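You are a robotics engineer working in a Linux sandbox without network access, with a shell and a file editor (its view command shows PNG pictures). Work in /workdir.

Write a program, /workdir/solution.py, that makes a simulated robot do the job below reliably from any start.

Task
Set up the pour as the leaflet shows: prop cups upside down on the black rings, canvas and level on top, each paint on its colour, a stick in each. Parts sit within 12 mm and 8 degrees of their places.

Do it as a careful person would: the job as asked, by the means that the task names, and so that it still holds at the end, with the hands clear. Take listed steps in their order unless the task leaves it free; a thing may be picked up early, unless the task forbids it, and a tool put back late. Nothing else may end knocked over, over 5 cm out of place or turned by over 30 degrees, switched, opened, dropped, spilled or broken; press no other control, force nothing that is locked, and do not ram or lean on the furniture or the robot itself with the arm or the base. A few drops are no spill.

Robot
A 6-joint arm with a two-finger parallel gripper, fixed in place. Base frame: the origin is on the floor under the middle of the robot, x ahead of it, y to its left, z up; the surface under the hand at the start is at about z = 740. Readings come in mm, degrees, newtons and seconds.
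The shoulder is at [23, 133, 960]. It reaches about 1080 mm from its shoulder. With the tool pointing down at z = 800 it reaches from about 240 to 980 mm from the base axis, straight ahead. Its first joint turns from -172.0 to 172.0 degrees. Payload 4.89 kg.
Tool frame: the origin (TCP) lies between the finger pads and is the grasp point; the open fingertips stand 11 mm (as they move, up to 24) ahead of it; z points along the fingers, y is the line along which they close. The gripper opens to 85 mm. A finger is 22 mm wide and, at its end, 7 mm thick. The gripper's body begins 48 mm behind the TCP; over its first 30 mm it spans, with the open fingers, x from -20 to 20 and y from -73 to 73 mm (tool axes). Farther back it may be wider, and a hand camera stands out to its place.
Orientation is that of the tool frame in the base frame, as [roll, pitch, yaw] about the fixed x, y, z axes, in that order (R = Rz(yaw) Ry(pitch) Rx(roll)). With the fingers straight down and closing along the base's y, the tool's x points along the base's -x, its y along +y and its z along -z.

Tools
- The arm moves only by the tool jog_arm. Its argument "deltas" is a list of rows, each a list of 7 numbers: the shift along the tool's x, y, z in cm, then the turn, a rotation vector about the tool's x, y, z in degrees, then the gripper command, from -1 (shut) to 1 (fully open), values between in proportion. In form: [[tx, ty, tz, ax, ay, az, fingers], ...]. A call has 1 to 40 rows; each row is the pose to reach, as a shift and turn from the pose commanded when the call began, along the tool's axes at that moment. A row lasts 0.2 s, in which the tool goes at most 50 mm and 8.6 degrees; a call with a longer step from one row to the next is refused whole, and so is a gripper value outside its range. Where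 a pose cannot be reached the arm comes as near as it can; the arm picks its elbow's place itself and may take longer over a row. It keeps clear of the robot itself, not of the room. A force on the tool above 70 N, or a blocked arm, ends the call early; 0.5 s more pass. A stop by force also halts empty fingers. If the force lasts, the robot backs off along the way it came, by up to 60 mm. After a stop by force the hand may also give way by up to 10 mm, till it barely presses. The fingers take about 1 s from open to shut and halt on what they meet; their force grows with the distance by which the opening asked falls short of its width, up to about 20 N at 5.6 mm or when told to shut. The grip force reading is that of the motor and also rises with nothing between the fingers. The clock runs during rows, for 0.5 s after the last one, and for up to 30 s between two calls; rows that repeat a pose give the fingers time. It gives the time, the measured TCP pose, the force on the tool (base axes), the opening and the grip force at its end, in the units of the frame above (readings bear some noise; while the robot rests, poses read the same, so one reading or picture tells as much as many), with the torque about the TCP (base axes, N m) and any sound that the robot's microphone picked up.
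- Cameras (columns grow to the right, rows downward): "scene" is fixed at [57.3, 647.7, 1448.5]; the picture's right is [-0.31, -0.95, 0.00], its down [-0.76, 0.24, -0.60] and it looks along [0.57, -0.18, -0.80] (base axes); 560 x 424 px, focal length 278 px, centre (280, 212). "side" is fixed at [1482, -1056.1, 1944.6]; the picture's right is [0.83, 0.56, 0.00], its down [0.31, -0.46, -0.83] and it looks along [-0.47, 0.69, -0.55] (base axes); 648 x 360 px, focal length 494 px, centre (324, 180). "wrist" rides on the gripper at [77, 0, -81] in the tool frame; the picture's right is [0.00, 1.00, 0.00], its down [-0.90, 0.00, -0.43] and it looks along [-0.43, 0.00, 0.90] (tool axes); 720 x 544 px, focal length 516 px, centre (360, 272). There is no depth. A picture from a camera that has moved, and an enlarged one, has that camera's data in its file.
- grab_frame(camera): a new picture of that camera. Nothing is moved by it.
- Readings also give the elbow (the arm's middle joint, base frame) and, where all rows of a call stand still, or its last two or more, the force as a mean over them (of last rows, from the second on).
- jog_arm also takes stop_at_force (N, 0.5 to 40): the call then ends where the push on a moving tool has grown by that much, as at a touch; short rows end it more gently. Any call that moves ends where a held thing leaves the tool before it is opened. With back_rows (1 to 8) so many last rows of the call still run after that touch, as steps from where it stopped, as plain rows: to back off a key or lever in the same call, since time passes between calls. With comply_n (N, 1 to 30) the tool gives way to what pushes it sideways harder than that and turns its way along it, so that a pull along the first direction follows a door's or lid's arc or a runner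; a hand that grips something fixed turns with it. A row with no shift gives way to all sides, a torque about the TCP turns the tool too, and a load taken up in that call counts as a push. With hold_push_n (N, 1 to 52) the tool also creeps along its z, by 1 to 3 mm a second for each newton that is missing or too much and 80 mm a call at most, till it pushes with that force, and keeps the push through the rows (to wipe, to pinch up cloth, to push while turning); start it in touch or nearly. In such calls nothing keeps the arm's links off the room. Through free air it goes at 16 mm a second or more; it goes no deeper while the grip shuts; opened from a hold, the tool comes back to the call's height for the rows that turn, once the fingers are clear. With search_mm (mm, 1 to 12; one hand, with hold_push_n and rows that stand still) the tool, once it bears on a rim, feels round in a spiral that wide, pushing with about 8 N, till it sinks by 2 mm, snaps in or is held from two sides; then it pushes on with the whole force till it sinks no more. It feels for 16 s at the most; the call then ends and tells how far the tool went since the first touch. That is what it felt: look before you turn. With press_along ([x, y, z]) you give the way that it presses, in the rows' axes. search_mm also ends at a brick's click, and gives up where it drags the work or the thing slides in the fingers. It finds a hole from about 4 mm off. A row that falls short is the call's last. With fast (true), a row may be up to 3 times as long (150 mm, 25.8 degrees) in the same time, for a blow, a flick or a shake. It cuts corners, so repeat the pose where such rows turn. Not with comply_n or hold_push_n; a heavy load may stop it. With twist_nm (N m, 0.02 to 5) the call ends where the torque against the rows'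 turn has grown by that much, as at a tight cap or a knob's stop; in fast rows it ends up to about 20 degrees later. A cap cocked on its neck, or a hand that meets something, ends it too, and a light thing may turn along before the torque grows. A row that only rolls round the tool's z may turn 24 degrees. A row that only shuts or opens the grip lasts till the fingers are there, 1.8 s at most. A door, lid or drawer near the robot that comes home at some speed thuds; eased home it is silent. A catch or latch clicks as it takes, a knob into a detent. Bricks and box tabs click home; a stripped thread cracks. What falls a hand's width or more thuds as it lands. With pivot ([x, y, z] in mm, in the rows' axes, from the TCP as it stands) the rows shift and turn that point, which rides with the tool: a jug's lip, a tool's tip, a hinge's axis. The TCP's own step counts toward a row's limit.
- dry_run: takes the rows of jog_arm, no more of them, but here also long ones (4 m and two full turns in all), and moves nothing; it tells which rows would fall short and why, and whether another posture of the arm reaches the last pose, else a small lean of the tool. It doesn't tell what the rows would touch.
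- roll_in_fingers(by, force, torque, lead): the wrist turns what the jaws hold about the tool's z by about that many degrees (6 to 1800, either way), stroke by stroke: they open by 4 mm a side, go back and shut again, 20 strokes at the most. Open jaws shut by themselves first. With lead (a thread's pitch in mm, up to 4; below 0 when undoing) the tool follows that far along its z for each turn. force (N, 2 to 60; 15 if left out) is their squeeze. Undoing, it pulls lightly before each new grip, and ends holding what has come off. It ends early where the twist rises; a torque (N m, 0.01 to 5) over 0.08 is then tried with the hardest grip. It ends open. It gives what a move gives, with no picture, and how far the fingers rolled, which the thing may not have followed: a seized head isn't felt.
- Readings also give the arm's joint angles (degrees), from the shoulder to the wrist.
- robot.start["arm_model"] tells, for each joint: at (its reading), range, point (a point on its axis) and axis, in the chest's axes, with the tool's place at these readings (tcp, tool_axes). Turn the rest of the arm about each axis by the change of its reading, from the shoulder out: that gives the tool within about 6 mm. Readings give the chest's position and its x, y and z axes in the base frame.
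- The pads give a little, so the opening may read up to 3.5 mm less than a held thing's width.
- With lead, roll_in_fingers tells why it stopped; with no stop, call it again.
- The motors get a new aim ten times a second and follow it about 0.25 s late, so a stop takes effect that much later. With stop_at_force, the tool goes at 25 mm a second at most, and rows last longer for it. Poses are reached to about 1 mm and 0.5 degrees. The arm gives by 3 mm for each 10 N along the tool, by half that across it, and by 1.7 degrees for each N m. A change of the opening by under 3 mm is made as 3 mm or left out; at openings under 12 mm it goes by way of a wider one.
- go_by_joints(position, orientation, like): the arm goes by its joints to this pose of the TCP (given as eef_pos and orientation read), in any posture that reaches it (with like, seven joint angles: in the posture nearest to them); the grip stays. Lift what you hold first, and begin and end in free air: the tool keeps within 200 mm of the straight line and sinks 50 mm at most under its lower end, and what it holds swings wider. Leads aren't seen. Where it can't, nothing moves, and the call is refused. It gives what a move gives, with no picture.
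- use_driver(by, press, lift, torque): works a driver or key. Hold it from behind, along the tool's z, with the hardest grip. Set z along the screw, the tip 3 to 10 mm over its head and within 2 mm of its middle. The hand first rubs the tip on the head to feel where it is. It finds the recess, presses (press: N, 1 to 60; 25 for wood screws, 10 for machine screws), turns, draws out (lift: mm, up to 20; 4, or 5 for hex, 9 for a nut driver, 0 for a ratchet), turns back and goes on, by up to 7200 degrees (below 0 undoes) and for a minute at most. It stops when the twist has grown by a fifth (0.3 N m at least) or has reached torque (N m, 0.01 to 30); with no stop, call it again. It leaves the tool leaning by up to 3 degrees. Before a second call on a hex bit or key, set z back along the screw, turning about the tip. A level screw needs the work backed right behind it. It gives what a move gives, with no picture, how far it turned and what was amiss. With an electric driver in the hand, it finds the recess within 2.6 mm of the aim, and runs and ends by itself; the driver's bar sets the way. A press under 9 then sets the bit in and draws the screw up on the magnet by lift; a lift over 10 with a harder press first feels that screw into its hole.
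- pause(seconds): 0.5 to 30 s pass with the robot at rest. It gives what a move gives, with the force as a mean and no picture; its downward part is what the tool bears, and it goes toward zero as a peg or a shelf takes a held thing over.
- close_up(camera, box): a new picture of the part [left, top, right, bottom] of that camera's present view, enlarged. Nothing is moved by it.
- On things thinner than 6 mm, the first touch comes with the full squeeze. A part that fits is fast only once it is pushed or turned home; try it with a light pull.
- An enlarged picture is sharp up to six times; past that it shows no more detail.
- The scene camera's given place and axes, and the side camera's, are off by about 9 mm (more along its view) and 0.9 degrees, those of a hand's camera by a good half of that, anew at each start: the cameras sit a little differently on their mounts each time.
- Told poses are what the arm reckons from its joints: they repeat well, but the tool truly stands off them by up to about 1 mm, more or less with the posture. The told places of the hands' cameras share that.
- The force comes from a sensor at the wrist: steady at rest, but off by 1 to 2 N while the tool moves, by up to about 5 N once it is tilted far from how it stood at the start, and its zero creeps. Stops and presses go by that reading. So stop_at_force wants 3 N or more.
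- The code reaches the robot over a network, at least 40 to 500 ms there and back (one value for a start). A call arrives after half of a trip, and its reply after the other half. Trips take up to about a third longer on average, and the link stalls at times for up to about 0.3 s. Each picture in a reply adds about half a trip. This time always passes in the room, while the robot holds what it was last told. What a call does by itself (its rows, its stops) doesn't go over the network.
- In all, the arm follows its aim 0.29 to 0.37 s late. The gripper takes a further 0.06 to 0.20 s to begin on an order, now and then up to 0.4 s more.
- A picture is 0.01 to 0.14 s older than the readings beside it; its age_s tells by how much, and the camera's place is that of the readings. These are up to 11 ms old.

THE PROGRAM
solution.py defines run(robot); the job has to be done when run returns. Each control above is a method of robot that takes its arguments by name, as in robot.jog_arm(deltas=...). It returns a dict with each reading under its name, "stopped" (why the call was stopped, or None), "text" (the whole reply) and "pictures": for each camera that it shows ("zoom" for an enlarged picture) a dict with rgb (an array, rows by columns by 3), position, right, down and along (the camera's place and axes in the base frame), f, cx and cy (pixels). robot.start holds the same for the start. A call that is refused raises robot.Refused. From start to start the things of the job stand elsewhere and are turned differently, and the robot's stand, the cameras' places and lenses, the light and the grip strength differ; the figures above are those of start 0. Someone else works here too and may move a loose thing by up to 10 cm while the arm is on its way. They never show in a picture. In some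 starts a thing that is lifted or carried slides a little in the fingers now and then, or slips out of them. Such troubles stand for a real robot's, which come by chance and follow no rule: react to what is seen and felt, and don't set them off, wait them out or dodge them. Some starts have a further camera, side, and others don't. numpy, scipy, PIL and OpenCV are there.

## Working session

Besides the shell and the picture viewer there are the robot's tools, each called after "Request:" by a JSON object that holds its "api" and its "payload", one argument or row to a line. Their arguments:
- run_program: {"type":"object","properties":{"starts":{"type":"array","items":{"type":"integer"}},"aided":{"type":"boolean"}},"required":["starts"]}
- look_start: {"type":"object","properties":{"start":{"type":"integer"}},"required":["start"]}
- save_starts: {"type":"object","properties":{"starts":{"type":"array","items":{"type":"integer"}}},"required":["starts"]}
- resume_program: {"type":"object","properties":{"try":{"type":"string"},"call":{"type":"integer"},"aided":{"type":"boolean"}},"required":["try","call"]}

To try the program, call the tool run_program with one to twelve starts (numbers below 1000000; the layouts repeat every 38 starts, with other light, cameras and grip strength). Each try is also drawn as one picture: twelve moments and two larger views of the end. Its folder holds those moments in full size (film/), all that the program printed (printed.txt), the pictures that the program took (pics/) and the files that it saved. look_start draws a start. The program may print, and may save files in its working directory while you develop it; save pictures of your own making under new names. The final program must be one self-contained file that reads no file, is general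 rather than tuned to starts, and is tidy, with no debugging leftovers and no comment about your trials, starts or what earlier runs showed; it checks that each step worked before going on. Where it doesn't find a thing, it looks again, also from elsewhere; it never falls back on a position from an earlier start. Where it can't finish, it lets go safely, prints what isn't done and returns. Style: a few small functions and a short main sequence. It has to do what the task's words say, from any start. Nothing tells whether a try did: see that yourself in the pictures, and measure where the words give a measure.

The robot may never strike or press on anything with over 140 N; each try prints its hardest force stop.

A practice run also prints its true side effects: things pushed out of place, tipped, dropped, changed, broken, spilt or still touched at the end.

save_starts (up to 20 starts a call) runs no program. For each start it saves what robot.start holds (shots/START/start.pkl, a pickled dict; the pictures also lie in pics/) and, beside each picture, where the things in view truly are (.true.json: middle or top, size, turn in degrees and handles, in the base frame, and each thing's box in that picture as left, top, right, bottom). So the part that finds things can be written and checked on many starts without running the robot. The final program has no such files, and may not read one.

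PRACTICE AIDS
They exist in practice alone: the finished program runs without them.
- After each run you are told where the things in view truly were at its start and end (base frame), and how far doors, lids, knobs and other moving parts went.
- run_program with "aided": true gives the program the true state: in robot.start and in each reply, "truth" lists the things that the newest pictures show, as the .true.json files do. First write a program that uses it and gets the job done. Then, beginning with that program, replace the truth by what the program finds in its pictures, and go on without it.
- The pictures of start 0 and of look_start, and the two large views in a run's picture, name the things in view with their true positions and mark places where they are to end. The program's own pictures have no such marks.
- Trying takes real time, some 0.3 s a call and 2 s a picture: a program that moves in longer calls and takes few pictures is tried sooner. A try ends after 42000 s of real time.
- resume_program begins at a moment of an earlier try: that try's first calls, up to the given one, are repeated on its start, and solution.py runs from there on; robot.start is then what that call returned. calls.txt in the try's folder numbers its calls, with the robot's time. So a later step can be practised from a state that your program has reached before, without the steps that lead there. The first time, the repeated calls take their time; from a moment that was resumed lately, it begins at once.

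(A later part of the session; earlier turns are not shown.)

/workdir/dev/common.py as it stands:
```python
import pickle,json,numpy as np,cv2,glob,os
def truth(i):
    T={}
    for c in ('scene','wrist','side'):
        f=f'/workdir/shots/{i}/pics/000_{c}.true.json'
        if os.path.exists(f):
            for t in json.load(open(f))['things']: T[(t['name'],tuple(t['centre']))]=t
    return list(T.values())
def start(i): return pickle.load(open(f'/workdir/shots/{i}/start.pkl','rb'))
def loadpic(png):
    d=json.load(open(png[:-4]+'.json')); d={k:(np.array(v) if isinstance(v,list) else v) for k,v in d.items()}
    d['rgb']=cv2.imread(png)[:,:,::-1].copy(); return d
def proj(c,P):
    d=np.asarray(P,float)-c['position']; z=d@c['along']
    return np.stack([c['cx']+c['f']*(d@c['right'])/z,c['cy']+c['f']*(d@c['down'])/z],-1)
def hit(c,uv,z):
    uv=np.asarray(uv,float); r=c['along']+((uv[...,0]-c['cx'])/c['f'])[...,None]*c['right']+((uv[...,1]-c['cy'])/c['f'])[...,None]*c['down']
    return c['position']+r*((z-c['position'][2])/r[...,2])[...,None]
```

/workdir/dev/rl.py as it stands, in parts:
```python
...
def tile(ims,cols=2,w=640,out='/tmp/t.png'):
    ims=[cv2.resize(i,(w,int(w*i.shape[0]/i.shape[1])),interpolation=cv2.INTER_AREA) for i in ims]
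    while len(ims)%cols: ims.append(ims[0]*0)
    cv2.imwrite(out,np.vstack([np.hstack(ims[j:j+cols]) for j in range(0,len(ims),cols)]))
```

Request:
{"api": "run_program", "payload": {
  "starts": [179,180,181,182,183,184,185,186,187,188,189,190]
}}

```text
start 179: the program ran to its end; ended at 618 s after 256 calls; force stops 0; side effects: none; picture: runs/043_start179/film.png
truly, at the start (base frame, mm): marked pouring tray middle [552.0, 418.0, 746.0], turned -40.0 degrees; empty prop cup middle [409.0, 653.0, 768.0], turned -56.0 degrees; empty prop cup middle [338.0, 742.0, 768.0], turned -42.0 degrees; empty prop cup middle [479.0, 747.0, 768.0], turned -72.0 degrees; empty prop cup middle [583.0, 802.0, 768.0], turned -39.0 degrees; oblong blank canvas middle [279.0, 579.0, 788.0], turned -58.0 degrees; pocket level middle [575.0, 696.0, 754.0], turned -42.0 degrees; pink banded cup middle [740.0, 62.0, 768.0], turned 164.0 degrees; short stir stick middle [911.0, 306.0, 803.0], turned -70.0 degrees; blue banded cup middle [677.0, 160.0, 768.0], turned -59.0 degrees; short stir stick middle [924.0, 268.0, 803.0], turned -70.0 degrees; purple banded cup middle [855.0, 32.0, 768.0], turned 7.0 degrees; short stir stick middle [937.0, 234.0, 803.0], turned 110.0 degrees; teal banded cup middle [783.0, 234.0, 768.0], turned -69.0 degrees; short stir stick middle [950.0, 196.0, 803.0], turned 110.0 degrees; canvas rest block middle [279.0, 579.0, 760.0], turned -58.0 degrees
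truly, at the end (base frame, mm): marked pouring tray middle [552.0, 418.0, 746.0], turned -40.0 degrees; empty prop cup middle [387.0, 482.0, 772.0], turned -49.0 degrees; empty prop cup middle [461.0, 569.0, 772.0], turned -56.0 degrees; empty prop cup middle [515.0, 375.0, 772.0], turned -86.0 degrees; empty prop cup middle [588.0, 462.0, 772.0], turned -46.0 degrees; oblong blank canvas middle [489.0, 473.0, 809.0], turned -39.0 degrees; pocket level middle [487.0, 470.0, 831.0], turned 141.0 degrees; pink banded cup middle [651.0, 403.0, 772.0], turned -167.0 degrees; short stir stick middle [911.0, 306.0, 803.0], turned -70.0 degrees; blue banded cup middle [870.0, 246.0, 763.0], turned -64.0 degrees; short stir stick middle [924.0, 268.0, 803.0], turned -70.0 degrees; purple banded cup middle [584.0, 323.0, 772.0], turned 28.0 degrees; short stir stick middle [937.0, 234.0, 803.0], turned 110.0 degrees; teal banded cup middle [647.0, 271.0, 772.0], turned -83.0 degrees; short stir stick middle [950.0, 196.0, 803.0], turned 110.0 degrees; stick holder middle [931.0, 251.0, 758.0], turned -70.0 degrees
Stopped because there is no room for the hand at the paint cup. Not done: paints on their colours; a stick in each paint; last look.

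start 180: the program ran to its end; ended at 794 s after 328 calls; force stops 0; side effects: none; picture: runs/043_start180/film.png
truly, at the start (base frame, mm): marked pouring tray middle [564.0, 409.0, 746.0], turned 137.0 degrees; empty prop cup middle [406.0, 671.0, 768.0], turned -39.0 degrees; empty prop cup middle [318.0, 718.0, 768.0], turned -42.0 degrees; empty prop cup middle [607.0, 768.0, 768.0], turned -20.0 degrees; empty prop cup middle [455.0, 783.0, 768.0], turned -80.0 degrees; oblong blank canvas middle [271.0, 565.0, 788.0], turned -49.0 degrees; pocket level middle [752.0, 492.0, 754.0], turned -51.0 degrees; pink banded cup middle [811.0, 109.0, 768.0], turned -14.0 degrees; blue banded cup middle [724.0, 149.0, 768.0], turned 121.0 degrees; purple banded cup middle [897.0, 59.0, 768.0], turned 148.0 degrees; teal banded cup middle [978.0, 126.0, 768.0], turned 26.0 degrees; stick holder middle [894.0, 271.0, 758.0], turned -43.0 degrees
truly, at the end (base frame, mm): marked pouring tray middle [564.0, 409.0, 746.0], turned 137.0 degrees; empty prop cup middle [527.0, 365.0, 772.0], turned -55.0 degrees; empty prop cup middle [604.0, 449.0, 772.0], turned -63.0 degrees; empty prop cup middle [725.0, 336.0, 772.0], turned -42.0 degrees; empty prop cup middle [648.0, 253.0, 772.0], turned -109.0 degrees; oblong blank canvas middle [628.0, 351.0, 809.0], turned -42.0 degrees; pocket level middle [626.0, 352.0, 831.0], turned 137.0 degrees; pink banded cup middle [466.0, 430.0, 772.0], turned 22.0 degrees; short stir stick middle [525.0, 492.0, 794.0], turned -131.0 degrees; blue banded cup middle [408.0, 483.0, 772.0], turned -165.0 degrees; short stir stick middle [466.0, 547.0, 794.0], turned -134.0 degrees; purple banded cup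 middle [537.0, 505.0, 772.0], turned -174.0 degrees; short stir stick middle [455.0, 416.0, 795.0], turned -131.0 degrees; teal banded cup middle [479.0, 559.0, 772.0], turned 109.0 degrees; short stir stick middle [396.0, 470.0, 795.0], turned -132.0 degrees; canvas rest block middle [271.0, 565.0, 760.0], turned -49.0 degrees
The pour is set up.

start 181: the program ran to its end; ended at 823 s after 343 calls; force stops 0; side effects: none; picture: runs/043_start181/film.png
truly, at the start (base frame, mm): marked pouring tray middle [438.0, 445.0, 746.0], turned -36.0 degrees; empty prop cup middle [311.0, 704.0, 768.0], turned -49.0 degrees; empty prop cup middle [221.0, 790.0, 768.0], turned -37.0 degrees; empty prop cup middle [378.0, 770.0, 768.0], turned -51.0 degrees; empty prop cup middle [265.0, 858.0, 768.0], turned -62.0 degrees; oblong blank canvas middle [187.0, 612.0, 788.0], turned -33.0 degrees; pocket level middle [870.0, 359.0, 754.0], turned 4.0 degrees; pink banded cup middle [681.0, 39.0, 768.0], turned 134.0 degrees; blue banded cup middle [642.0, 123.0, 768.0], turned -96.0 degrees; purple banded cup middle [772.0, 293.0, 768.0], turned 63.0 degrees; teal banded cup middle [790.0, 36.0, 768.0], turned -35.0 degrees; leaflet middle [685.0, 734.0, 873.0], turned -37.0 degrees
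truly, at the end (base frame, mm): marked pouring tray middle [438.0, 445.0, 746.0], turned -36.0 degrees; empty prop cup middle [269.0, 496.0, 772.0], turned -4.0 degrees; empty prop cup middle [336.0, 589.0, 772.0], turned -96.0 degrees; empty prop cup middle [404.0, 400.0, 772.0], turned -65.0 degrees; empty prop cup middle [471.0, 492.0, 772.0], turned -83.0 degrees; oblong blank canvas middle [372.0, 496.0, 809.0], turned -36.0 degrees; pocket level middle [369.0, 495.0, 831.0], turned -36.0 degrees; pink banded cup middle [538.0, 436.0, 772.0], turned 150.0 degrees; short stir stick middle [489.0, 366.0, 795.0], turned 55.0 degrees; blue banded cup middle [603.0, 389.0, 772.0], turned -100.0 degrees; short stir stick middle [553.0, 320.0, 795.0], turned 56.0 degrees; purple banded cup middle [478.0, 352.0, 772.0], turned 77.0 degrees; short stir stick middle [549.0, 450.0, 795.0], turned 53.0 degrees; teal banded cup middle [542.0, 305.0, 772.0], turned -36.0 degrees; short stir stick middle [615.0, 402.0, 795.0], turned 53.0 degrees; stick holder middle [723.0, 215.0, 758.0], turned -50.0 degrees
The pour is set up.

start 182: the program ran to its end; ended at 709 s after 328 calls; force stops 0; side effects: none; picture: runs/043_start182/film.png
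truly, at the start (base frame, mm): marked pouring tray middle [494.0, 327.0, 746.0], turned -46.0 degrees; empty prop cup middle [514.0, 594.0, 768.0], turned -41.0 degrees; empty prop cup middle [303.0, 635.0, 768.0], turned -55.0 degrees; empty prop cup middle [485.0, 682.0, 768.0], turned -68.0 degrees; empty prop cup middle [228.0, 705.0, 768.0], turned -32.0 degrees; oblong blank canvas middle [181.0, 565.0, 788.0], turned -48.0 degrees; pocket level middle [656.0, 445.0, 754.0], turned 116.0 degrees; pink banded cup middle [904.0, 66.0, 768.0], turned 0.0 degrees; short stir stick middle [679.0, 113.0, 803.0], turned -6.0 degrees; blue banded cup middle [611.0, 38.0, 768.0], turned 112.0 degrees; short stir stick middle [719.0, 108.0, 803.0], turned -6.0 degrees; purple banded cup middle [832.0, -71.0, 768.0], turned -156.0 degrees; short stir stick middle [756.0, 104.0, 803.0], turned 174.0 degrees; teal banded cup middle [787.0, 339.0, 768.0], turned -38.0 degrees; short stir stick middle [796.0, 100.0, 803.0], turned 174.0 degrees; stick holder middle [738.0, 106.0, 758.0], turned -6.0 degrees
truly, at the end (base frame, mm): marked pouring tray middle [494.0, 327.0, 746.0], turned -46.0 degrees; empty prop cup middle [452.0, 288.0, 772.0], turned -48.0 degrees; empty prop cup middle [337.0, 408.0, 772.0], turned -70.0 degrees; empty prop cup middle [533.0, 367.0, 772.0], turned -83.0 degrees; empty prop cup middle [419.0, 487.0, 772.0], turned -56.0 degrees; oblong blank canvas middle [439.0, 389.0, 809.0], turned -45.0 degrees; pocket level middle [436.0, 387.0, 831.0], turned -46.0 degrees; pink banded cup middle [592.0, 302.0, 772.0], turned 32.0 degrees; short stir stick middle [528.0, 242.0, 795.0], turned 45.0 degrees; blue banded cup middle [645.0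, 244.0, 772.0], turned 103.0 degrees; short stir stick middle [583.0, 186.0, 794.0], turned 46.0 degrees; purple banded cup middle [515.0, 229.0, 772.0], turned -111.0 degrees; short stir stick middle [605.0, 315.0, 794.0], turned 44.0 degrees; teal banded cup middle [571.0, 172.0, 772.0], turned -68.0 degrees; short stir stick middle [658.0, 256.0, 795.0], turned 43.0 degrees; stick holder middle [736.0, 106.0, 758.0], turned -6.0 degrees
The pour is set up.

start 183: the program ran to its end; ended at 701 s after 328 calls; force stops 0; side effects: none; picture: runs/043_start183/film.png
truly, at the start (base frame, mm): marked pouring tray middle [483.0, 556.0, 746.0], turned -55.0 degrees; empty prop cup middle [290.0, 765.0, 768.0], turned -47.0 degrees; empty prop cup middle [203.0, 851.0, 768.0], turned -43.0 degrees; empty prop cup middle [337.0, 822.0, 768.0], turned -47.0 degrees; empty prop cup middle [282.0, 921.0, 768.0], turned -23.0 degrees; oblong blank canvas middle [181.0, 678.0, 788.0], turned -40.0 degrees; pocket level middle [815.0, 540.0, 754.0], turned 113.0 degrees; pink banded cup middle [678.0, 286.0, 768.0], turned -58.0 degrees; short stir stick middle [717.0, 395.0, 803.0], turned -50.0 degrees; blue banded cup middle [592.0, 220.0, 768.0], turned 51.0 degrees; short stir stick middle [742.0, 364.0, 803.0], turned -50.0 degrees; purple banded cup middle [709.0, 141.0, 768.0], turned -85.0 degrees; short stir stick middle [766.0, 336.0, 803.0], turned 130.0 degrees; teal banded cup middle [915.0, 447.0, 768.0], turned -123.0 degrees; short stir stick middle [792.0, 305.0, 803.0], turned 130.0 degrees; canvas rest block middle [181.0, 678.0, 760.0], turned -40.0 degrees
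truly, at the end (base frame, mm): marked pouring tray middle [483.0, 556.0, 746.0], turned -55.0 degrees; empty prop cup middle [340.0, 660.0, 772.0], turned -77.0 degrees; empty prop cup middle [433.0, 725.0, 772.0], turned -58.0 degrees; empty prop cup middle [435.0, 524.0, 772.0], turned -62.0 degrees; empty prop cup middle [528.0, 590.0, 772.0], turned -54.0 degrees; oblong blank canvas middle [436.0, 626.0, 809.0], turned -54.0 degrees; pocket level middle [436.0, 623.0, 831.0], turned 125.0 degrees; pink banded cup middle [574.0, 515.0, 772.0], turned -49.0 degrees; short stir stick middle [504.0, 466.0, 794.0], turned 35.0 degrees; blue banded cup middle [621.0, 450.0, 772.0], turned 109.0 degrees; short stir stick middle [552.0, 400.0, 795.0], turned 36.0 degrees; purple banded cup middle [489.0, 455.0, 772.0], turned -55.0 degrees; short stir stick middle [589.0, 526.0, 795.0], turned 36.0 degrees; teal banded cup middle [537.0, 390.0, 772.0], turned -74.0 degrees; short stir stick middle [635.0, 462.0, 795.0], turned 36.0 degrees; stick holder middle [755.0, 349.0, 758.0], turned -50.0 degrees
The pour is set up.

start 184: the program ran to its end; ended at 744 s after 355 calls; force stops 0; side effects: none; picture: runs/043_start184/film.png
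truly, at the start (base frame, mm): marked pouring tray middle [399.0, 459.0, 746.0], turned -45.0 degrees; empty prop cup middle [264.0, 755.0, 768.0], turned -51.0 degrees; empty prop cup middle [159.0, 808.0, 768.0], turned -44.0 degrees; empty prop cup middle [399.0, 744.0, 768.0], turned -22.0 degrees; empty prop cup middle [349.0, 846.0, 768.0], turned -55.0 degrees; oblong blank canvas middle [120.0, 658.0, 788.0], turned -52.0 degrees; pocket level middle [539.0, 627.0, 754.0], turned -165.0 degrees; pink banded cup middle [835.0, 271.0, 768.0], turned 170.0 degrees; short stir stick middle [665.0, 234.0, 803.0], turned -48.0 degrees; blue banded cup middle [606.0, 294.0, 768.0], turned -124.0 degrees; short stir stick middle [692.0, 204.0, 803.0], turned -48.0 degrees; purple banded cup middle [668.0, 517.0, 768.0], turned -76.0 degrees; short stir stick middle [716.0, 177.0, 803.0], turned 132.0 degrees; teal banded cup middle [787.0, 392.0, 768.0], turned -93.0 degrees; short stir stick middle [743.0, 147.0, 803.0], turned 132.0 degrees; stick holder middle [704.0, 191.0, 758.0], turned -48.0 degrees
truly, at the end (base frame, mm): marked pouring tray middle [399.0, 459.0, 746.0], turned -45.0 degrees; empty prop cup middle [240.0, 539.0, 772.0], turned -59.0 degrees; empty prop cup middle [321.0, 618.0, 772.0], turned -36.0 degrees; empty prop cup middle [357.0, 422.0, 772.0], turned -34.0 degrees; empty prop cup middle [437.0, 501.0, 772.0], turned -80.0 degrees; oblong blank canvas middle [343.0, 519.0, 809.0], turned -44.0 degrees; pocket level middle [337.0, 521.0, 831.0], turned -45.0 degrees; pink banded cup middle [495.0, 435.0, 772.0], turned -160.0 degrees; short stir stick middle [433.0, 374.0, 795.0], turned 44.0 degrees; blue banded cup middle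 [552.0, 379.0, 772.0], turned -130.0 degrees; short stir stick middle [490.0, 318.0, 795.0], turned 44.0 degrees; purple banded cup middle [420.0, 362.0, 772.0], turned -69.0 degrees; short stir stick middle [509.0, 447.0, 795.0], turned 41.0 degrees; teal banded cup middle [477.0, 305.0, 772.0], turned -117.0 degrees; short stir stick middle [565.0, 392.0, 795.0], turned 46.0 degrees; stick holder middle [707.0, 188.0, 758.0], turned -48.0 degrees
The pour is set up.

start 185: the program ran to its end; ended at 850 s after 348 calls; force stops 0; side effects: none; picture: runs/043_start185/film.png
truly, at the start (base frame, mm): marked pouring tray middle [564.0, 571.0, 746.0], turned -44.0 degrees; empty prop cup middle [373.0, 759.0, 768.0], turned -42.0 degrees; empty prop cup middle [318.0, 818.0, 768.0], turned -75.0 degrees; empty prop cup middle [466.0, 865.0, 768.0], turned -56.0 degrees; empty prop cup middle [416.0, 953.0, 768.0], turned -62.0 degrees; oblong blank canvas middle [234.0, 701.0, 788.0], turned -45.0 degrees; pocket level middle [857.0, 455.0, 754.0], turned -44.0 degrees; pink banded cup middle [791.0, 95.0, 768.0], turned 131.0 degrees; short stir stick middle [829.0, 386.0, 803.0], turned -59.0 degrees; blue banded cup middle [692.0, 124.0, 768.0], turned -164.0 degrees; short stir stick middle [850.0, 352.0, 803.0], turned -59.0 degrees; purple banded cup middle [721.0, 318.0, 768.0], turned 33.0 degrees; short stir stick middle [869.0, 320.0, 803.0], turned 121.0 degrees; teal banded cup middle [618.0, 257.0, 768.0], turned 111.0 degrees; short stir stick middle [890.0, 286.0, 803.0], turned 121.0 degrees; stick holder middle [859.0, 336.0, 758.0], turned -59.0 degrees
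truly, at the end (base frame, mm): marked pouring tray middle [564.0, 571.0, 746.0], turned -44.0 degrees; empty prop cup middle [403.0, 647.0, 772.0], turned -48.0 degrees; empty prop cup middle [482.0, 729.0, 772.0], turned -90.0 degrees; empty prop cup middle [523.0, 532.0, 772.0], turned -71.0 degrees; empty prop cup middle [602.0, 615.0, 772.0], turned -77.0 degrees; oblong blank canvas middle [505.0, 630.0, 809.0], turned -43.0 degrees; pocket level middle [500.0, 632.0, 831.0], turned 136.0 degrees; pink banded cup middle [661.0, 550.0, 772.0], turned -178.0 degrees; short stir stick middle [603.0, 488.0, 795.0], turned 45.0 degrees; blue banded cup middle [719.0, 494.0, 772.0], turned -179.0 degrees; short stir stick middle [660.0, 433.0, 795.0], turned 45.0 degrees; purple banded cup middle [590.0, 476.0, 772.0], turned 47.0 degrees; short stir stick middle [672.0, 564.0, 795.0], turned 48.0 degrees; teal banded cup middle [648.0, 420.0, 772.0], turned 89.0 degrees; short stir stick middle [732.0, 506.0, 794.0], turned 42.0 degrees; stick holder middle [861.0, 334.0, 758.0], turned -59.0 degrees
The pour is set up.

start 186: the program ran to its end; ended at 780 s after 326 calls; force stops 0; side effects: none; picture: runs/043_start186/film.png
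truly, at the start (base frame, mm): marked pouring tray middle [485.0, 518.0, 746.0], turned -46.0 degrees; empty prop cup middle [512.0, 791.0, 768.0], turned -46.0 degrees; empty prop cup middle [280.0, 870.0, 768.0], turned -52.0 degrees; empty prop cup middle [588.0, 821.0, 768.0], turned -44.0 degrees; empty prop cup middle [413.0, 826.0, 768.0], turned -44.0 degrees; oblong blank canvas middle [235.0, 681.0, 788.0], turned -67.0 degrees; pocket level middle [643.0, 629.0, 754.0], turned -149.0 degrees; pink banded cup middle [645.0, 248.0, 768.0], turned -67.0 degrees; short stir stick middle [693.0, 349.0, 803.0], turned -47.0 degrees; blue banded cup middle [873.0, 463.0, 768.0], turned 140.0 degrees; short stir stick middle [720.0, 320.0, 803.0], turned -47.0 degrees; purple banded cup middle [881.0, 346.0, 768.0], turned -63.0 degrees; teal banded cup middle [747.0, 116.0, 768.0], turned -167.0 degrees
truly, at the end (base frame, mm): marked pouring tray middle [485.0, 518.0, 746.0], turned -46.0 degrees; empty prop cup middle [444.0, 479.0, 772.0], turned -54.0 degrees; empty prop cup middle [330.0, 599.0, 772.0], turned -7.0 degrees; empty prop cup middle [526.0, 558.0, 772.0], turned -52.0 degrees; empty prop cup middle [412.0, 679.0, 772.0], turned -44.0 degrees; oblong blank canvas middle [430.0, 577.0, 809.0], turned -46.0 degrees; pocket level middle [428.0, 578.0, 831.0], turned -46.0 degrees; pink banded cup middle [583.0, 491.0, 772.0], turned -44.0 degrees; short stir stick middle [521.0, 432.0, 795.0], turned 42.0 degrees; blue banded cup middle [637.0, 435.0, 772.0], turned 102.0 degrees; short stir stick middle [577.0, 374.0, 795.0], turned 44.0 degrees; purple banded cup middle [507.0, 421.0, 772.0], turned -39.0 degrees; short stir stick middle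 [596.0, 503.0, 794.0], turned 45.0 degrees; teal banded cup middle [564.0, 362.0, 772.0], turned 179.0 degrees; short stir stick middle [651.0, 446.0, 794.0], turned 43.0 degrees; stick holder middle [736.0, 303.0, 758.0], turned -47.0 degrees
The pour is set up.

start 187: the program ran to its end; ended at 723 s after 327 calls; force stops 0; side effects: none; picture: runs/043_start187/film.png
truly, at the start (base frame, mm): marked pouring tray middle [558.0, 368.0, 746.0], turned -44.0 degrees; empty prop cup middle [577.0, 631.0, 768.0], turned -32.0 degrees; empty prop cup middle [397.0, 657.0, 768.0], turned -28.0 degrees; empty prop cup middle [520.0, 723.0, 768.0], turned -49.0 degrees; empty prop cup middle [537.0, 818.0, 768.0], turned -24.0 degrees; oblong blank canvas middle [282.0, 581.0, 788.0], turned -49.0 degrees; pocket level middle [806.0, 374.0, 754.0], turned -69.0 degrees; pink banded cup middle [1008.0, 45.0, 768.0], turned 40.0 degrees; short stir stick middle [875.0, 209.0, 803.0], turned -42.0 degrees; blue banded cup middle [926.0, -20.0, 768.0], turned 139.0 degrees; short stir stick middle [905.0, 183.0, 803.0], turned -42.0 degrees; purple banded cup middle [1067.0, 214.0, 768.0], turned -174.0 degrees; short stir stick middle [933.0, 158.0, 803.0], turned 138.0 degrees; teal banded cup middle [783.0, 107.0, 768.0], turned 98.0 degrees; short stir stick middle [962.0, 131.0, 803.0], turned 138.0 degrees; canvas rest block middle [282.0, 581.0, 760.0], turned -49.0 degrees
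truly, at the end (base frame, mm): marked pouring tray middle [558.0, 368.0, 746.0], turned -44.0 degrees; empty prop cup middle [477.0, 526.0, 772.0], turned -31.0 degrees; empty prop cup middle [398.0, 444.0, 772.0], turned -34.0 degrees; empty prop cup middle [517.0, 328.0, 772.0], turned -64.0 degrees; empty prop cup middle [595.0, 410.0, 772.0], turned -40.0 degrees; oblong blank canvas middle [499.0, 426.0, 809.0], turned -44.0 degrees; pocket level middle [497.0, 427.0, 831.0], turned 136.0 degrees; pink banded cup middle [656.0, 345.0, 772.0], turned 108.0 degrees; short stir stick middle [595.0, 284.0, 795.0], turned 44.0 degrees; blue banded cup middle [712.0, 291.0, 772.0], turned 140.0 degrees; short stir stick middle [653.0, 228.0, 795.0], turned 44.0 degrees; purple banded cup middle [582.0, 271.0, 772.0], turned -117.0 degrees; short stir stick middle [669.0, 357.0, 794.0], turned 45.0 degrees; teal banded cup middle [640.0, 216.0, 772.0], turned 91.0 degrees; short stir stick middle [726.0, 303.0, 795.0], turned 48.0 degrees
The pour is set up.

start 188: the program ran to its end; ended at 730 s after 330 calls; force stops 0; side effects: none; picture: runs/043_start188/film.png
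truly, at the start (base frame, mm): marked pouring tray middle [475.0, 484.0, 746.0], turned -40.0 degrees; empty prop cup middle [340.0, 747.0, 768.0], turned -40.0 degrees; empty prop cup middle [237.0, 821.0, 768.0], turned -35.0 degrees; empty prop cup middle [481.0, 856.0, 768.0], turned -56.0 degrees; empty prop cup middle [433.0, 933.0, 768.0], turned -40.0 degrees; oblong blank canvas middle [168.0, 687.0, 788.0], turned -33.0 degrees; pocket level middle [486.0, 730.0, 754.0], turned 150.0 degrees; pink banded cup middle [764.0, 130.0, 768.0], turned 105.0 degrees; blue banded cup middle [693.0, 279.0, 768.0], turned -88.0 degrees; purple banded cup middle [933.0, 203.0, 768.0], turned -17.0 degrees; teal banded cup middle [919.0, 380.0, 768.0], turned -167.0 degrees; canvas rest block middle [168.0, 687.0, 760.0], turned -33.0 degrees
truly, at the end (base frame, mm): marked pouring tray middle [475.0, 484.0, 746.0], turned -40.0 degrees; empty prop cup middle [310.0, 547.0, 772.0], turned -46.0 degrees; empty prop cup middle [383.0, 636.0, 772.0], turned -40.0 degrees; empty prop cup middle [437.0, 440.0, 772.0], turned -63.0 degrees; empty prop cup middle [510.0, 529.0, 772.0], turned -55.0 degrees; oblong blank canvas middle [410.0, 538.0, 809.0], turned -40.0 degrees; pocket level middle [410.0, 538.0, 831.0], turned -40.0 degrees; pink banded cup middle [575.0, 470.0, 772.0], turned 136.0 degrees; short stir stick middle [520.0, 403.0, 795.0], turned 50.0 degrees; blue banded cup middle [635.0, 418.0, 772.0], turned -110.0 degrees; short stir stick middle [580.0, 352.0, 795.0], turned 52.0 degrees; purple banded cup middle [507.0, 389.0, 772.0], turned 14.0 degrees; short stir stick middle [588.0, 483.0, 794.0], turned 49.0 degrees; teal banded cup middle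 [569.0, 338.0, 772.0], turned 171.0 degrees; short stir stick middle [646.0, 432.0, 795.0], turned 50.0 degrees; stick holder middle [793.0, 299.0, 758.0], turned -42.0 degrees
The pour is set up.

start 189: the program ran to its end; ended at 770 s after 328 calls; force stops 0; side effects: none; picture: runs/043_start189/film.png
truly, at the start (base frame, mm): marked pouring tray middle [491.0, 446.0, 746.0], turned -44.0 degrees; empty prop cup middle [308.0, 662.0, 768.0], turned -53.0 degrees; empty prop cup middle [254.0, 740.0, 768.0], turned -26.0 degrees; empty prop cup middle [384.0, 740.0, 768.0], turned -51.0 degrees; empty prop cup middle [350.0, 839.0, 768.0], turned -35.0 degrees; oblong blank canvas middle [186.0, 587.0, 788.0], turned -39.0 degrees; pocket level middle [728.0, 239.0, 754.0], turned -51.0 degrees; pink banded cup middle [518.0, 164.0, 768.0], turned 134.0 degrees; short stir stick middle [777.0, 292.0, 803.0], turned -49.0 degrees; blue banded cup middle [849.0, 438.0, 768.0], turned -48.0 degrees; short stir stick middle [803.0, 262.0, 803.0], turned -49.0 degrees; purple banded cup middle [942.0, 119.0, 768.0], turned -76.0 degrees; short stir stick middle [827.0, 234.0, 803.0], turned 131.0 degrees; teal banded cup middle [784.0, 28.0, 768.0], turned -66.0 degrees; short stir stick middle [854.0, 204.0, 803.0], turned 131.0 degrees; canvas rest block middle [186.0, 587.0, 760.0], turned -39.0 degrees
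truly, at the end (base frame, mm): marked pouring tray middle [491.0, 446.0, 746.0], turned -44.0 degrees; empty prop cup middle [331.0, 521.0, 772.0], turned -60.0 degrees; empty prop cup middle [410.0, 604.0, 772.0], turned -42.0 degrees; empty prop cup middle [452.0, 407.0, 772.0], turned -65.0 degrees; empty prop cup middle [530.0, 489.0, 772.0], turned -51.0 degrees; oblong blank canvas middle [430.0, 505.0, 809.0], turned -43.0 degrees; pocket level middle [429.0, 505.0, 831.0], turned 136.0 degrees; pink banded cup middle [589.0, 425.0, 772.0], turned 156.0 degrees; short stir stick middle [531.0, 362.0, 795.0], turned 44.0 degrees; blue banded cup middle [645.0, 369.0, 772.0], turned -77.0 degrees; short stir stick middle [588.0, 307.0, 795.0], turned 45.0 degrees; purple banded cup middle [517.0, 350.0, 772.0], turned -29.0 degrees; short stir stick middle [603.0, 437.0, 794.0], turned 44.0 degrees; teal banded cup middle [574.0, 296.0, 772.0], turned -74.0 degrees; short stir stick middle [658.0, 382.0, 795.0], turned 44.0 degrees; stick holder middle [814.0, 249.0, 758.0], turned -49.0 degrees
The pour is set up.

start 190: the program ran to its end; ended at 683 s after 328 calls; force stops 0; side effects: none; picture: runs/043_start190/film.png
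truly, at the start (base frame, mm): marked pouring tray middle [480.0, 392.0, 746.0], turned -53.0 degrees; empty prop cup middle [351.0, 653.0, 768.0], turned -44.0 degrees; empty prop cup middle [269.0, 738.0, 768.0], turned -51.0 degrees; empty prop cup middle [441.0, 739.0, 768.0], turned -45.0 degrees; empty prop cup middle [406.0, 865.0, 768.0], turned -79.0 degrees; oblong blank canvas middle [248.0, 564.0, 788.0], turned -44.0 degrees; pocket level middle [652.0, 511.0, 754.0], turned 111.0 degrees; pink banded cup middle [930.0, 258.0, 768.0], turned -115.0 degrees; blue banded cup middle [770.0, -38.0, 768.0], turned 178.0 degrees; purple banded cup middle [849.0, 317.0, 768.0], turned -25.0 degrees; teal banded cup middle [797.0, 124.0, 768.0], turned 148.0 degrees; canvas rest block middle [248.0, 564.0, 760.0], turned -44.0 degrees
truly, at the end (base frame, mm): marked pouring tray middle [480.0, 392.0, 746.0], turned -53.0 degrees; empty prop cup middle [334.0, 493.0, 772.0], turned -141.0 degrees; empty prop cup middle [425.0, 560.0, 772.0], turned -66.0 degrees; empty prop cup middle [433.0, 358.0, 772.0], turned -66.0 degrees; empty prop cup middle [526.0, 428.0, 772.0], turned -101.0 degrees; oblong blank canvas middle [432.0, 460.0, 809.0], turned -53.0 degrees; pocket level middle [430.0, 460.0, 831.0], turned 127.0 degrees; pink banded cup middle [574.0, 356.0, 772.0], turned -99.0 degrees; short stir stick middle [505.0, 302.0, 795.0], turned 36.0 degrees; blue banded cup middle [621.0, 291.0, 772.0], turned 172.0 degrees; short stir stick middle [553.0, 238.0, 795.0], turned 36.0 degrees; purple banded cup middle [490.0, 292.0, 772.0], turned -11.0 degrees; short stir stick middle [588.0, 367.0, 795.0], turned 38.0 degrees; teal banded cup middle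 [538.0, 228.0, 772.0], turned 125.0 degrees; short stir stick middle [635.0, 302.0, 795.0], turned 37.0 degrees
The pour is set up.
```

```bash
cd /workdir; cmp dev/main.py solution.py && echo same; ls runs/043_start179 runs/043_start179/film; ls runs/043_start179/pics | tail -40; tail -45 runs/043_start179/calls.txt; cat runs/043_start179/printed.txt; cat dev/rl.py
```

```text
same
runs/043_start179:
calls.txt
film
film.png
pics
printed.txt
solution.py

runs/043_start179/film:
00_0s.png
01_39s.png
02_91s.png
03_121s.png
04_152s.png
05_183s.png
06_239s.png
07_286s.png
08_358s.png
09_446s.png
10_524s.png
11_618s.png
170_wrist.json
170_wrist.png
173_wrist.json
173_wrist.png
176_wrist.json
176_wrist.png
194_wrist.json
194_wrist.png
196_wrist.json
196_wrist.png
198_wrist.json
198_wrist.png
202_wrist.json
202_wrist.png
219_wrist.json
219_wrist.png
221_wrist.json
221_wrist.png
224_wrist.json
224_wrist.png
242_wrist.json
242_wrist.png
244_wrist.json
244_wrist.png
247_wrist.json
247_wrist.png
264_wrist.json
264_wrist.png
267_wrist.json
267_wrist.png
270_wrist.json
270_wrist.png
285_wrist.json
285_wrist.png
288_wrist.json
288_wrist.png
290_wrist.json
290_wrist.png
292_wrist.json
292_wrist.png
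212 511.0 s grab_frame
213 512.5 s jog_arm
214 515.2 s jog_arm
215 523.5 s jog_arm
216 524.6 s jog_arm
217 525.8 s pause
218 527.0 s pause
219 532.8 s jog_arm
220 534.1 s jog_arm
221 537.3 s jog_arm
222 538.7 s jog_arm
223 539.9 s pause
224 541.1 s pause
225 542.7 s jog_arm
226 545.0 s jog_arm
227 546.2 s jog_arm
228 546.4 s grab_frame
229 551.1 s jog_arm
230 551.3 s grab_frame
231 555.5 s jog_arm
232 556.7 s jog_arm
233 556.9 s grab_frame
234 558.4 s jog_arm
235 561.1 s jog_arm
236 568.0 s jog_arm
237 569.1 s jog_arm
238 570.3 s pause
239 571.5 s pause
240 573.8 s jog_arm
241 577.0 s jog_arm
242 578.4 s jog_arm
243 579.6 s pause
244 580.8 s pause
245 582.4 s jog_arm
246 586.8 s jog_arm
247 587.0 s grab_frame
248 592.5 s jog_arm
249 593.8 s jog_arm
250 594.0 s grab_frame
251 597.9 s jog_arm
252 598.1 s grab_frame
253 607.0 s jog_arm
254 607.1 s grab_frame
255 616.6 s jog_arm
256 618.2 s jog_arm
Stopped because there is no room for the hand at the paint cup. Not done: paints on their colours; a stick in each paint; last look.
import sys,re,glob,json; sys.path.insert(0,'/workdir/dev')
import numpy as np,cv2
from main import *
from common import loadpic
np.set_printoptions(precision=1,suppress=True,linewidth=200)
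def vec(l,k=0): return np.array(re.findall(r'\[([^]]*)\]',l)[k].split(),float)
class Run:
    def __init__(s,name):
        s.d=glob.glob('/workdir/runs/'+name)[0]; s.L=open(s.d+'/log.txt').read().split('\n')
        s.mount=[vec(l) for l in s.L if l.startswith('  mount')][0]
        files=sorted(f for f in glob.glob(s.d+'/pics/*_wrist.png') if '000_' not in f); s.pics={}; gap=85; k=0
        for l in s.L:
            m=re.search(r' g([\d.]+)/',l)
            if m: gap=float(m.group(1))
            if ' PIC ' in l and k<len(files): s.pics[int(l.split()[0])]=(files[k],gap,l); k+=1
    def view(s,n): f,g,_=s.pics[n]; return View(loadpic(f),g,s.mount)
    def file(s,n): return s.pics[n][0]
    def parts(s): return [(l[7:l.index('[')-1],vec(l)) for l in s.L if l.startswith('  part')]
def draw(v,items,im=None):
    im=v.picture['rgb'][:,:,::-1].copy() if im is None else im
    for outline,pose in items:
        P=placed(outline[:,:3],pose); F=placed(outline[:,6:9],pose*(0,0,0,1))
        for p,f,u in zip(P,F,v.pixel(P)):
            if f@(v.eye-p)>0: cv2.circle(im,tuple(int(round(x)) for x in np.clip(u,-9,9999)),2,(0,255,0),-1)
    return im
def tile(ims,cols=2,w=640,out='/tmp/t.png'):
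    ims=[cv2.resize(i,(w,int(w*i.shape[0]/i.shape[1])),interpolation=cv2.INTER_AREA) for i in ims]
    while len(ims)%cols: ims.append(ims[0]*0)
    cv2.imwrite(out,np.vstack([np.hstack(ims[j:j+cols]) for j in range(0,len(ims),cols)]))
```

View /workdir/runs/043_start179/film.png

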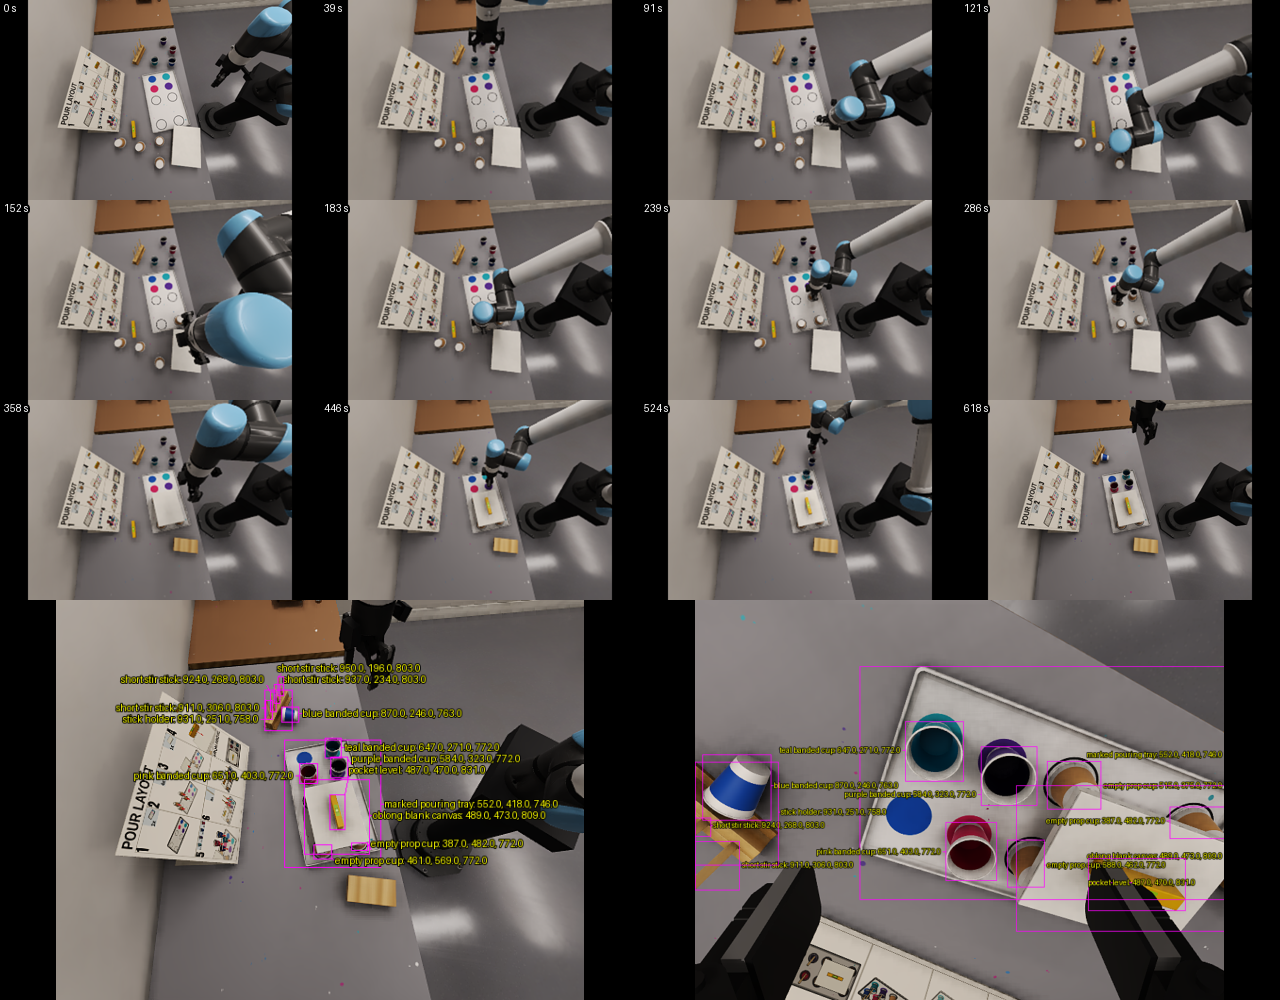

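```bash
cd /workdir && cat > dev/grips.py <<'E'
import sys,glob
for d in sorted(glob.glob('/workdir/runs/%s*'%sys.argv[1])):
    L=[l.split() for l in open(d+'/calls.txt') if l.strip()]
    s=''.join({'jog_arm':'j','grab_frame':'F','pause':'p','dry_run':'d','go_by_joints':'G'}[l[3]] for l in L)
    import re
    groups=[(m.start()+1) for m in re.finditer('p+',s)]
    print(d.split('/')[-1],len(s),'grip events',len(groups),'frames',s.count('F'))
    if len(sys.argv)>2 and d.split('start')[1] in sys.argv[2:]:
        print('   ',re.sub('p+','|',s))
E
python dev/grips.py 043 179 180 181 184 185 188; cd dev; python - <<'E'
from rl import *
d='/workdir/runs/043_start179/pics/'
fs=sorted(glob.glob(d+'*_wrist.png'))[-6:]
print([f[-13:] for f in fs])
tile([cv2.imread(f) for f in fs],3,480)
E
```

```text
043_start179 256 grip events 19 frames 46
    jjFjFjFjFjFjFjFjjFjFjjjjjjFjFjjFjjjj|jjjj|jjjFjFjjFjjjj|jjjj|jjjFjFjjFjFjjFjjjj|jjjj|jjjFjFjjFjjjj|jjjj|jjjFjFjFjGGdjjjjj|jjjjjjjGGjFjFjjFjjj|jjjjj|jjjFjFjFjjFjjjj|jjjj|jjjFjFjjFjjjj|jjjj|jjjFjFjjFjjjj|jjjj|jjjFjFjjFjjjj|jjj|jjFjjFjFjFjj
043_start180 328 grip events 27 frames 53
    jjFjFjFjFjFjFjFjjFjFjjjjjjFjFjjFjjjj|jjjj|jjjFjFjjFjjjj|jjjj|jjjFjFjjFjjjj|jjjj|jjjFjFjjFjjjj|jjjjj|jjjFjFjFjGGdjjjjj|jjjjjjjGGjFjFjjFjjj|jjjjj|jjjFjFjFjjFjjjj|jjjj|jjjFjFjjFjjjj|jjjjj|jjjFjFjjFjjjj|jjjj|jjjFjFjjFjjjj|jjjj|jjjFjFjjFjjj|jjjjjj|jFjjFjjj|jjjjjj|jFjjFjjj|jjjjjj|jFjjFjjj|jjjjjj|jFjFjFFjj
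043_start181 343 grip events 29 frames 56
    jjFjFjFjFjFjFjFjjFjFjjjjjjFjFjjFjjjj|jjjj|jjjFjFjjFjjjj|jjjj|jjjFjFjjFjjjj|jjjj|jjjFjFjjFjjjj|jjjj|jjjFjFjFjGGdjjjjj|jjjjjjjGGjFjFjjFjjj|jjjj|jjjFjFjFjjFjjjj|jjjj|jjjFjFjjFjjjj|jjjj|jjjFjFjjFjjjj|jjjj|jjjFjFjjFjjjj|jj|jjFjjFjjFjjjj|jjjj|jjjFjFjjFjjj|jjjjjj|jFjjFjjj|jjjjjj|jFjjFjjj|jjjjjj|jFjjFjjj|jjjjjj|jFjFjFFjj
043_start182 328 grip events 27 frames 53
043_start183 328 grip events 27 frames 54
043_start184 355 grip events 29 frames 59
    jjFjFjFjFjFjFjFjjFjFjjjjjjFjFjjFjjjj|jjjj|jjjFjFjjFjjjj|jjjj|jjjFjFjjFjjjj|jjjj|jjjFjFjjFjjjj|jjjj|jjjFjFjFjGGdddjjjjj|jjjjjjjGGjFjFjjFjjj|jjjj|jjjFjFjFjjFjjjj|jjjj|jjjFjFjjFjjFjjjj|jjjj|jjjFjFjjFjjjj|jjj|jjFjjFjFjFjjFjjjj|jjjj|jjjFjFjjFjjjj|jjjj|jjjFjFjjFjjj|jjjjjj|jFjjFjjj|jjjjjj|jFjjFjjj|jjjjjj|jFjjFjjj|jjjjjj|jFjFjFFjj
043_start185 348 grip events 29 frames 56
    jjFjFjFjFjFjFjFjjFjFjjjjjjFjFjjFjjFjjjj|jjjj|jjjFjFjjFjjjj|jjjj|jjjFjFjjFjjjj|jjjj|jjjFjFjjFjjjj|jjjj|jjjFjFjFjGGdjjjjj|jjjjjjjGGjFjFjjFjjj|jjjjj|jjjFjFjFjjFjjjj|jjjj|jjjFjFjjFjjjj|jjjj|jjjFjFjjFjjjj|jjjjj|jjjFjjFjjjj|jjjj|jjjFjFjjFjjjj|jjjj|jjjFjFjjFjjj|jjjjjj|jFjjFjjj|jjjjjj|jFjjFjjj|jjjjjj|jFjjFjjj|jjjjjj|jFjFjFFjj
043_start186 326 grip events 27 frames 53
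043_start187 327 grip events 27 frames 53
043_start188 330 grip events 27 frames 54
    jjFjFjFjFjFjFjFjjFjFjjjjjjFjFjjFjjjj|jjjj|jjjFjFjjFjjFjjjj|jjjj|jjjFjFjjFjjjj|jjjj|jjjFjFjjFjjjj|jjjj|jjjFjFjFjGGdjjjjj|jjjjjjjGGjFjFjjFjjj|jjjjj|jjjFjFjFjjFjjjj|jjjj|jjjFjFjjFjjjj|jjjj|jjjFjFjjFjjjj|jjjj|jjjFjFjjFjjjj|jjjj|jjjFjFjjFjjj|jjjjjj|jFjjFjjj|jjjjjj|jFjjFjjj|jjjjjj|jFjjFjjj|jjjjjj|jFjFjFFjj
043_start189 328 grip events 27 frames 53
043_start190 328 grip events 27 frames 53
['267_wrist.png', '270_wrist.png', '285_wrist.png', '288_wrist.png', '290_wrist.png', '292_wrist.png']
```

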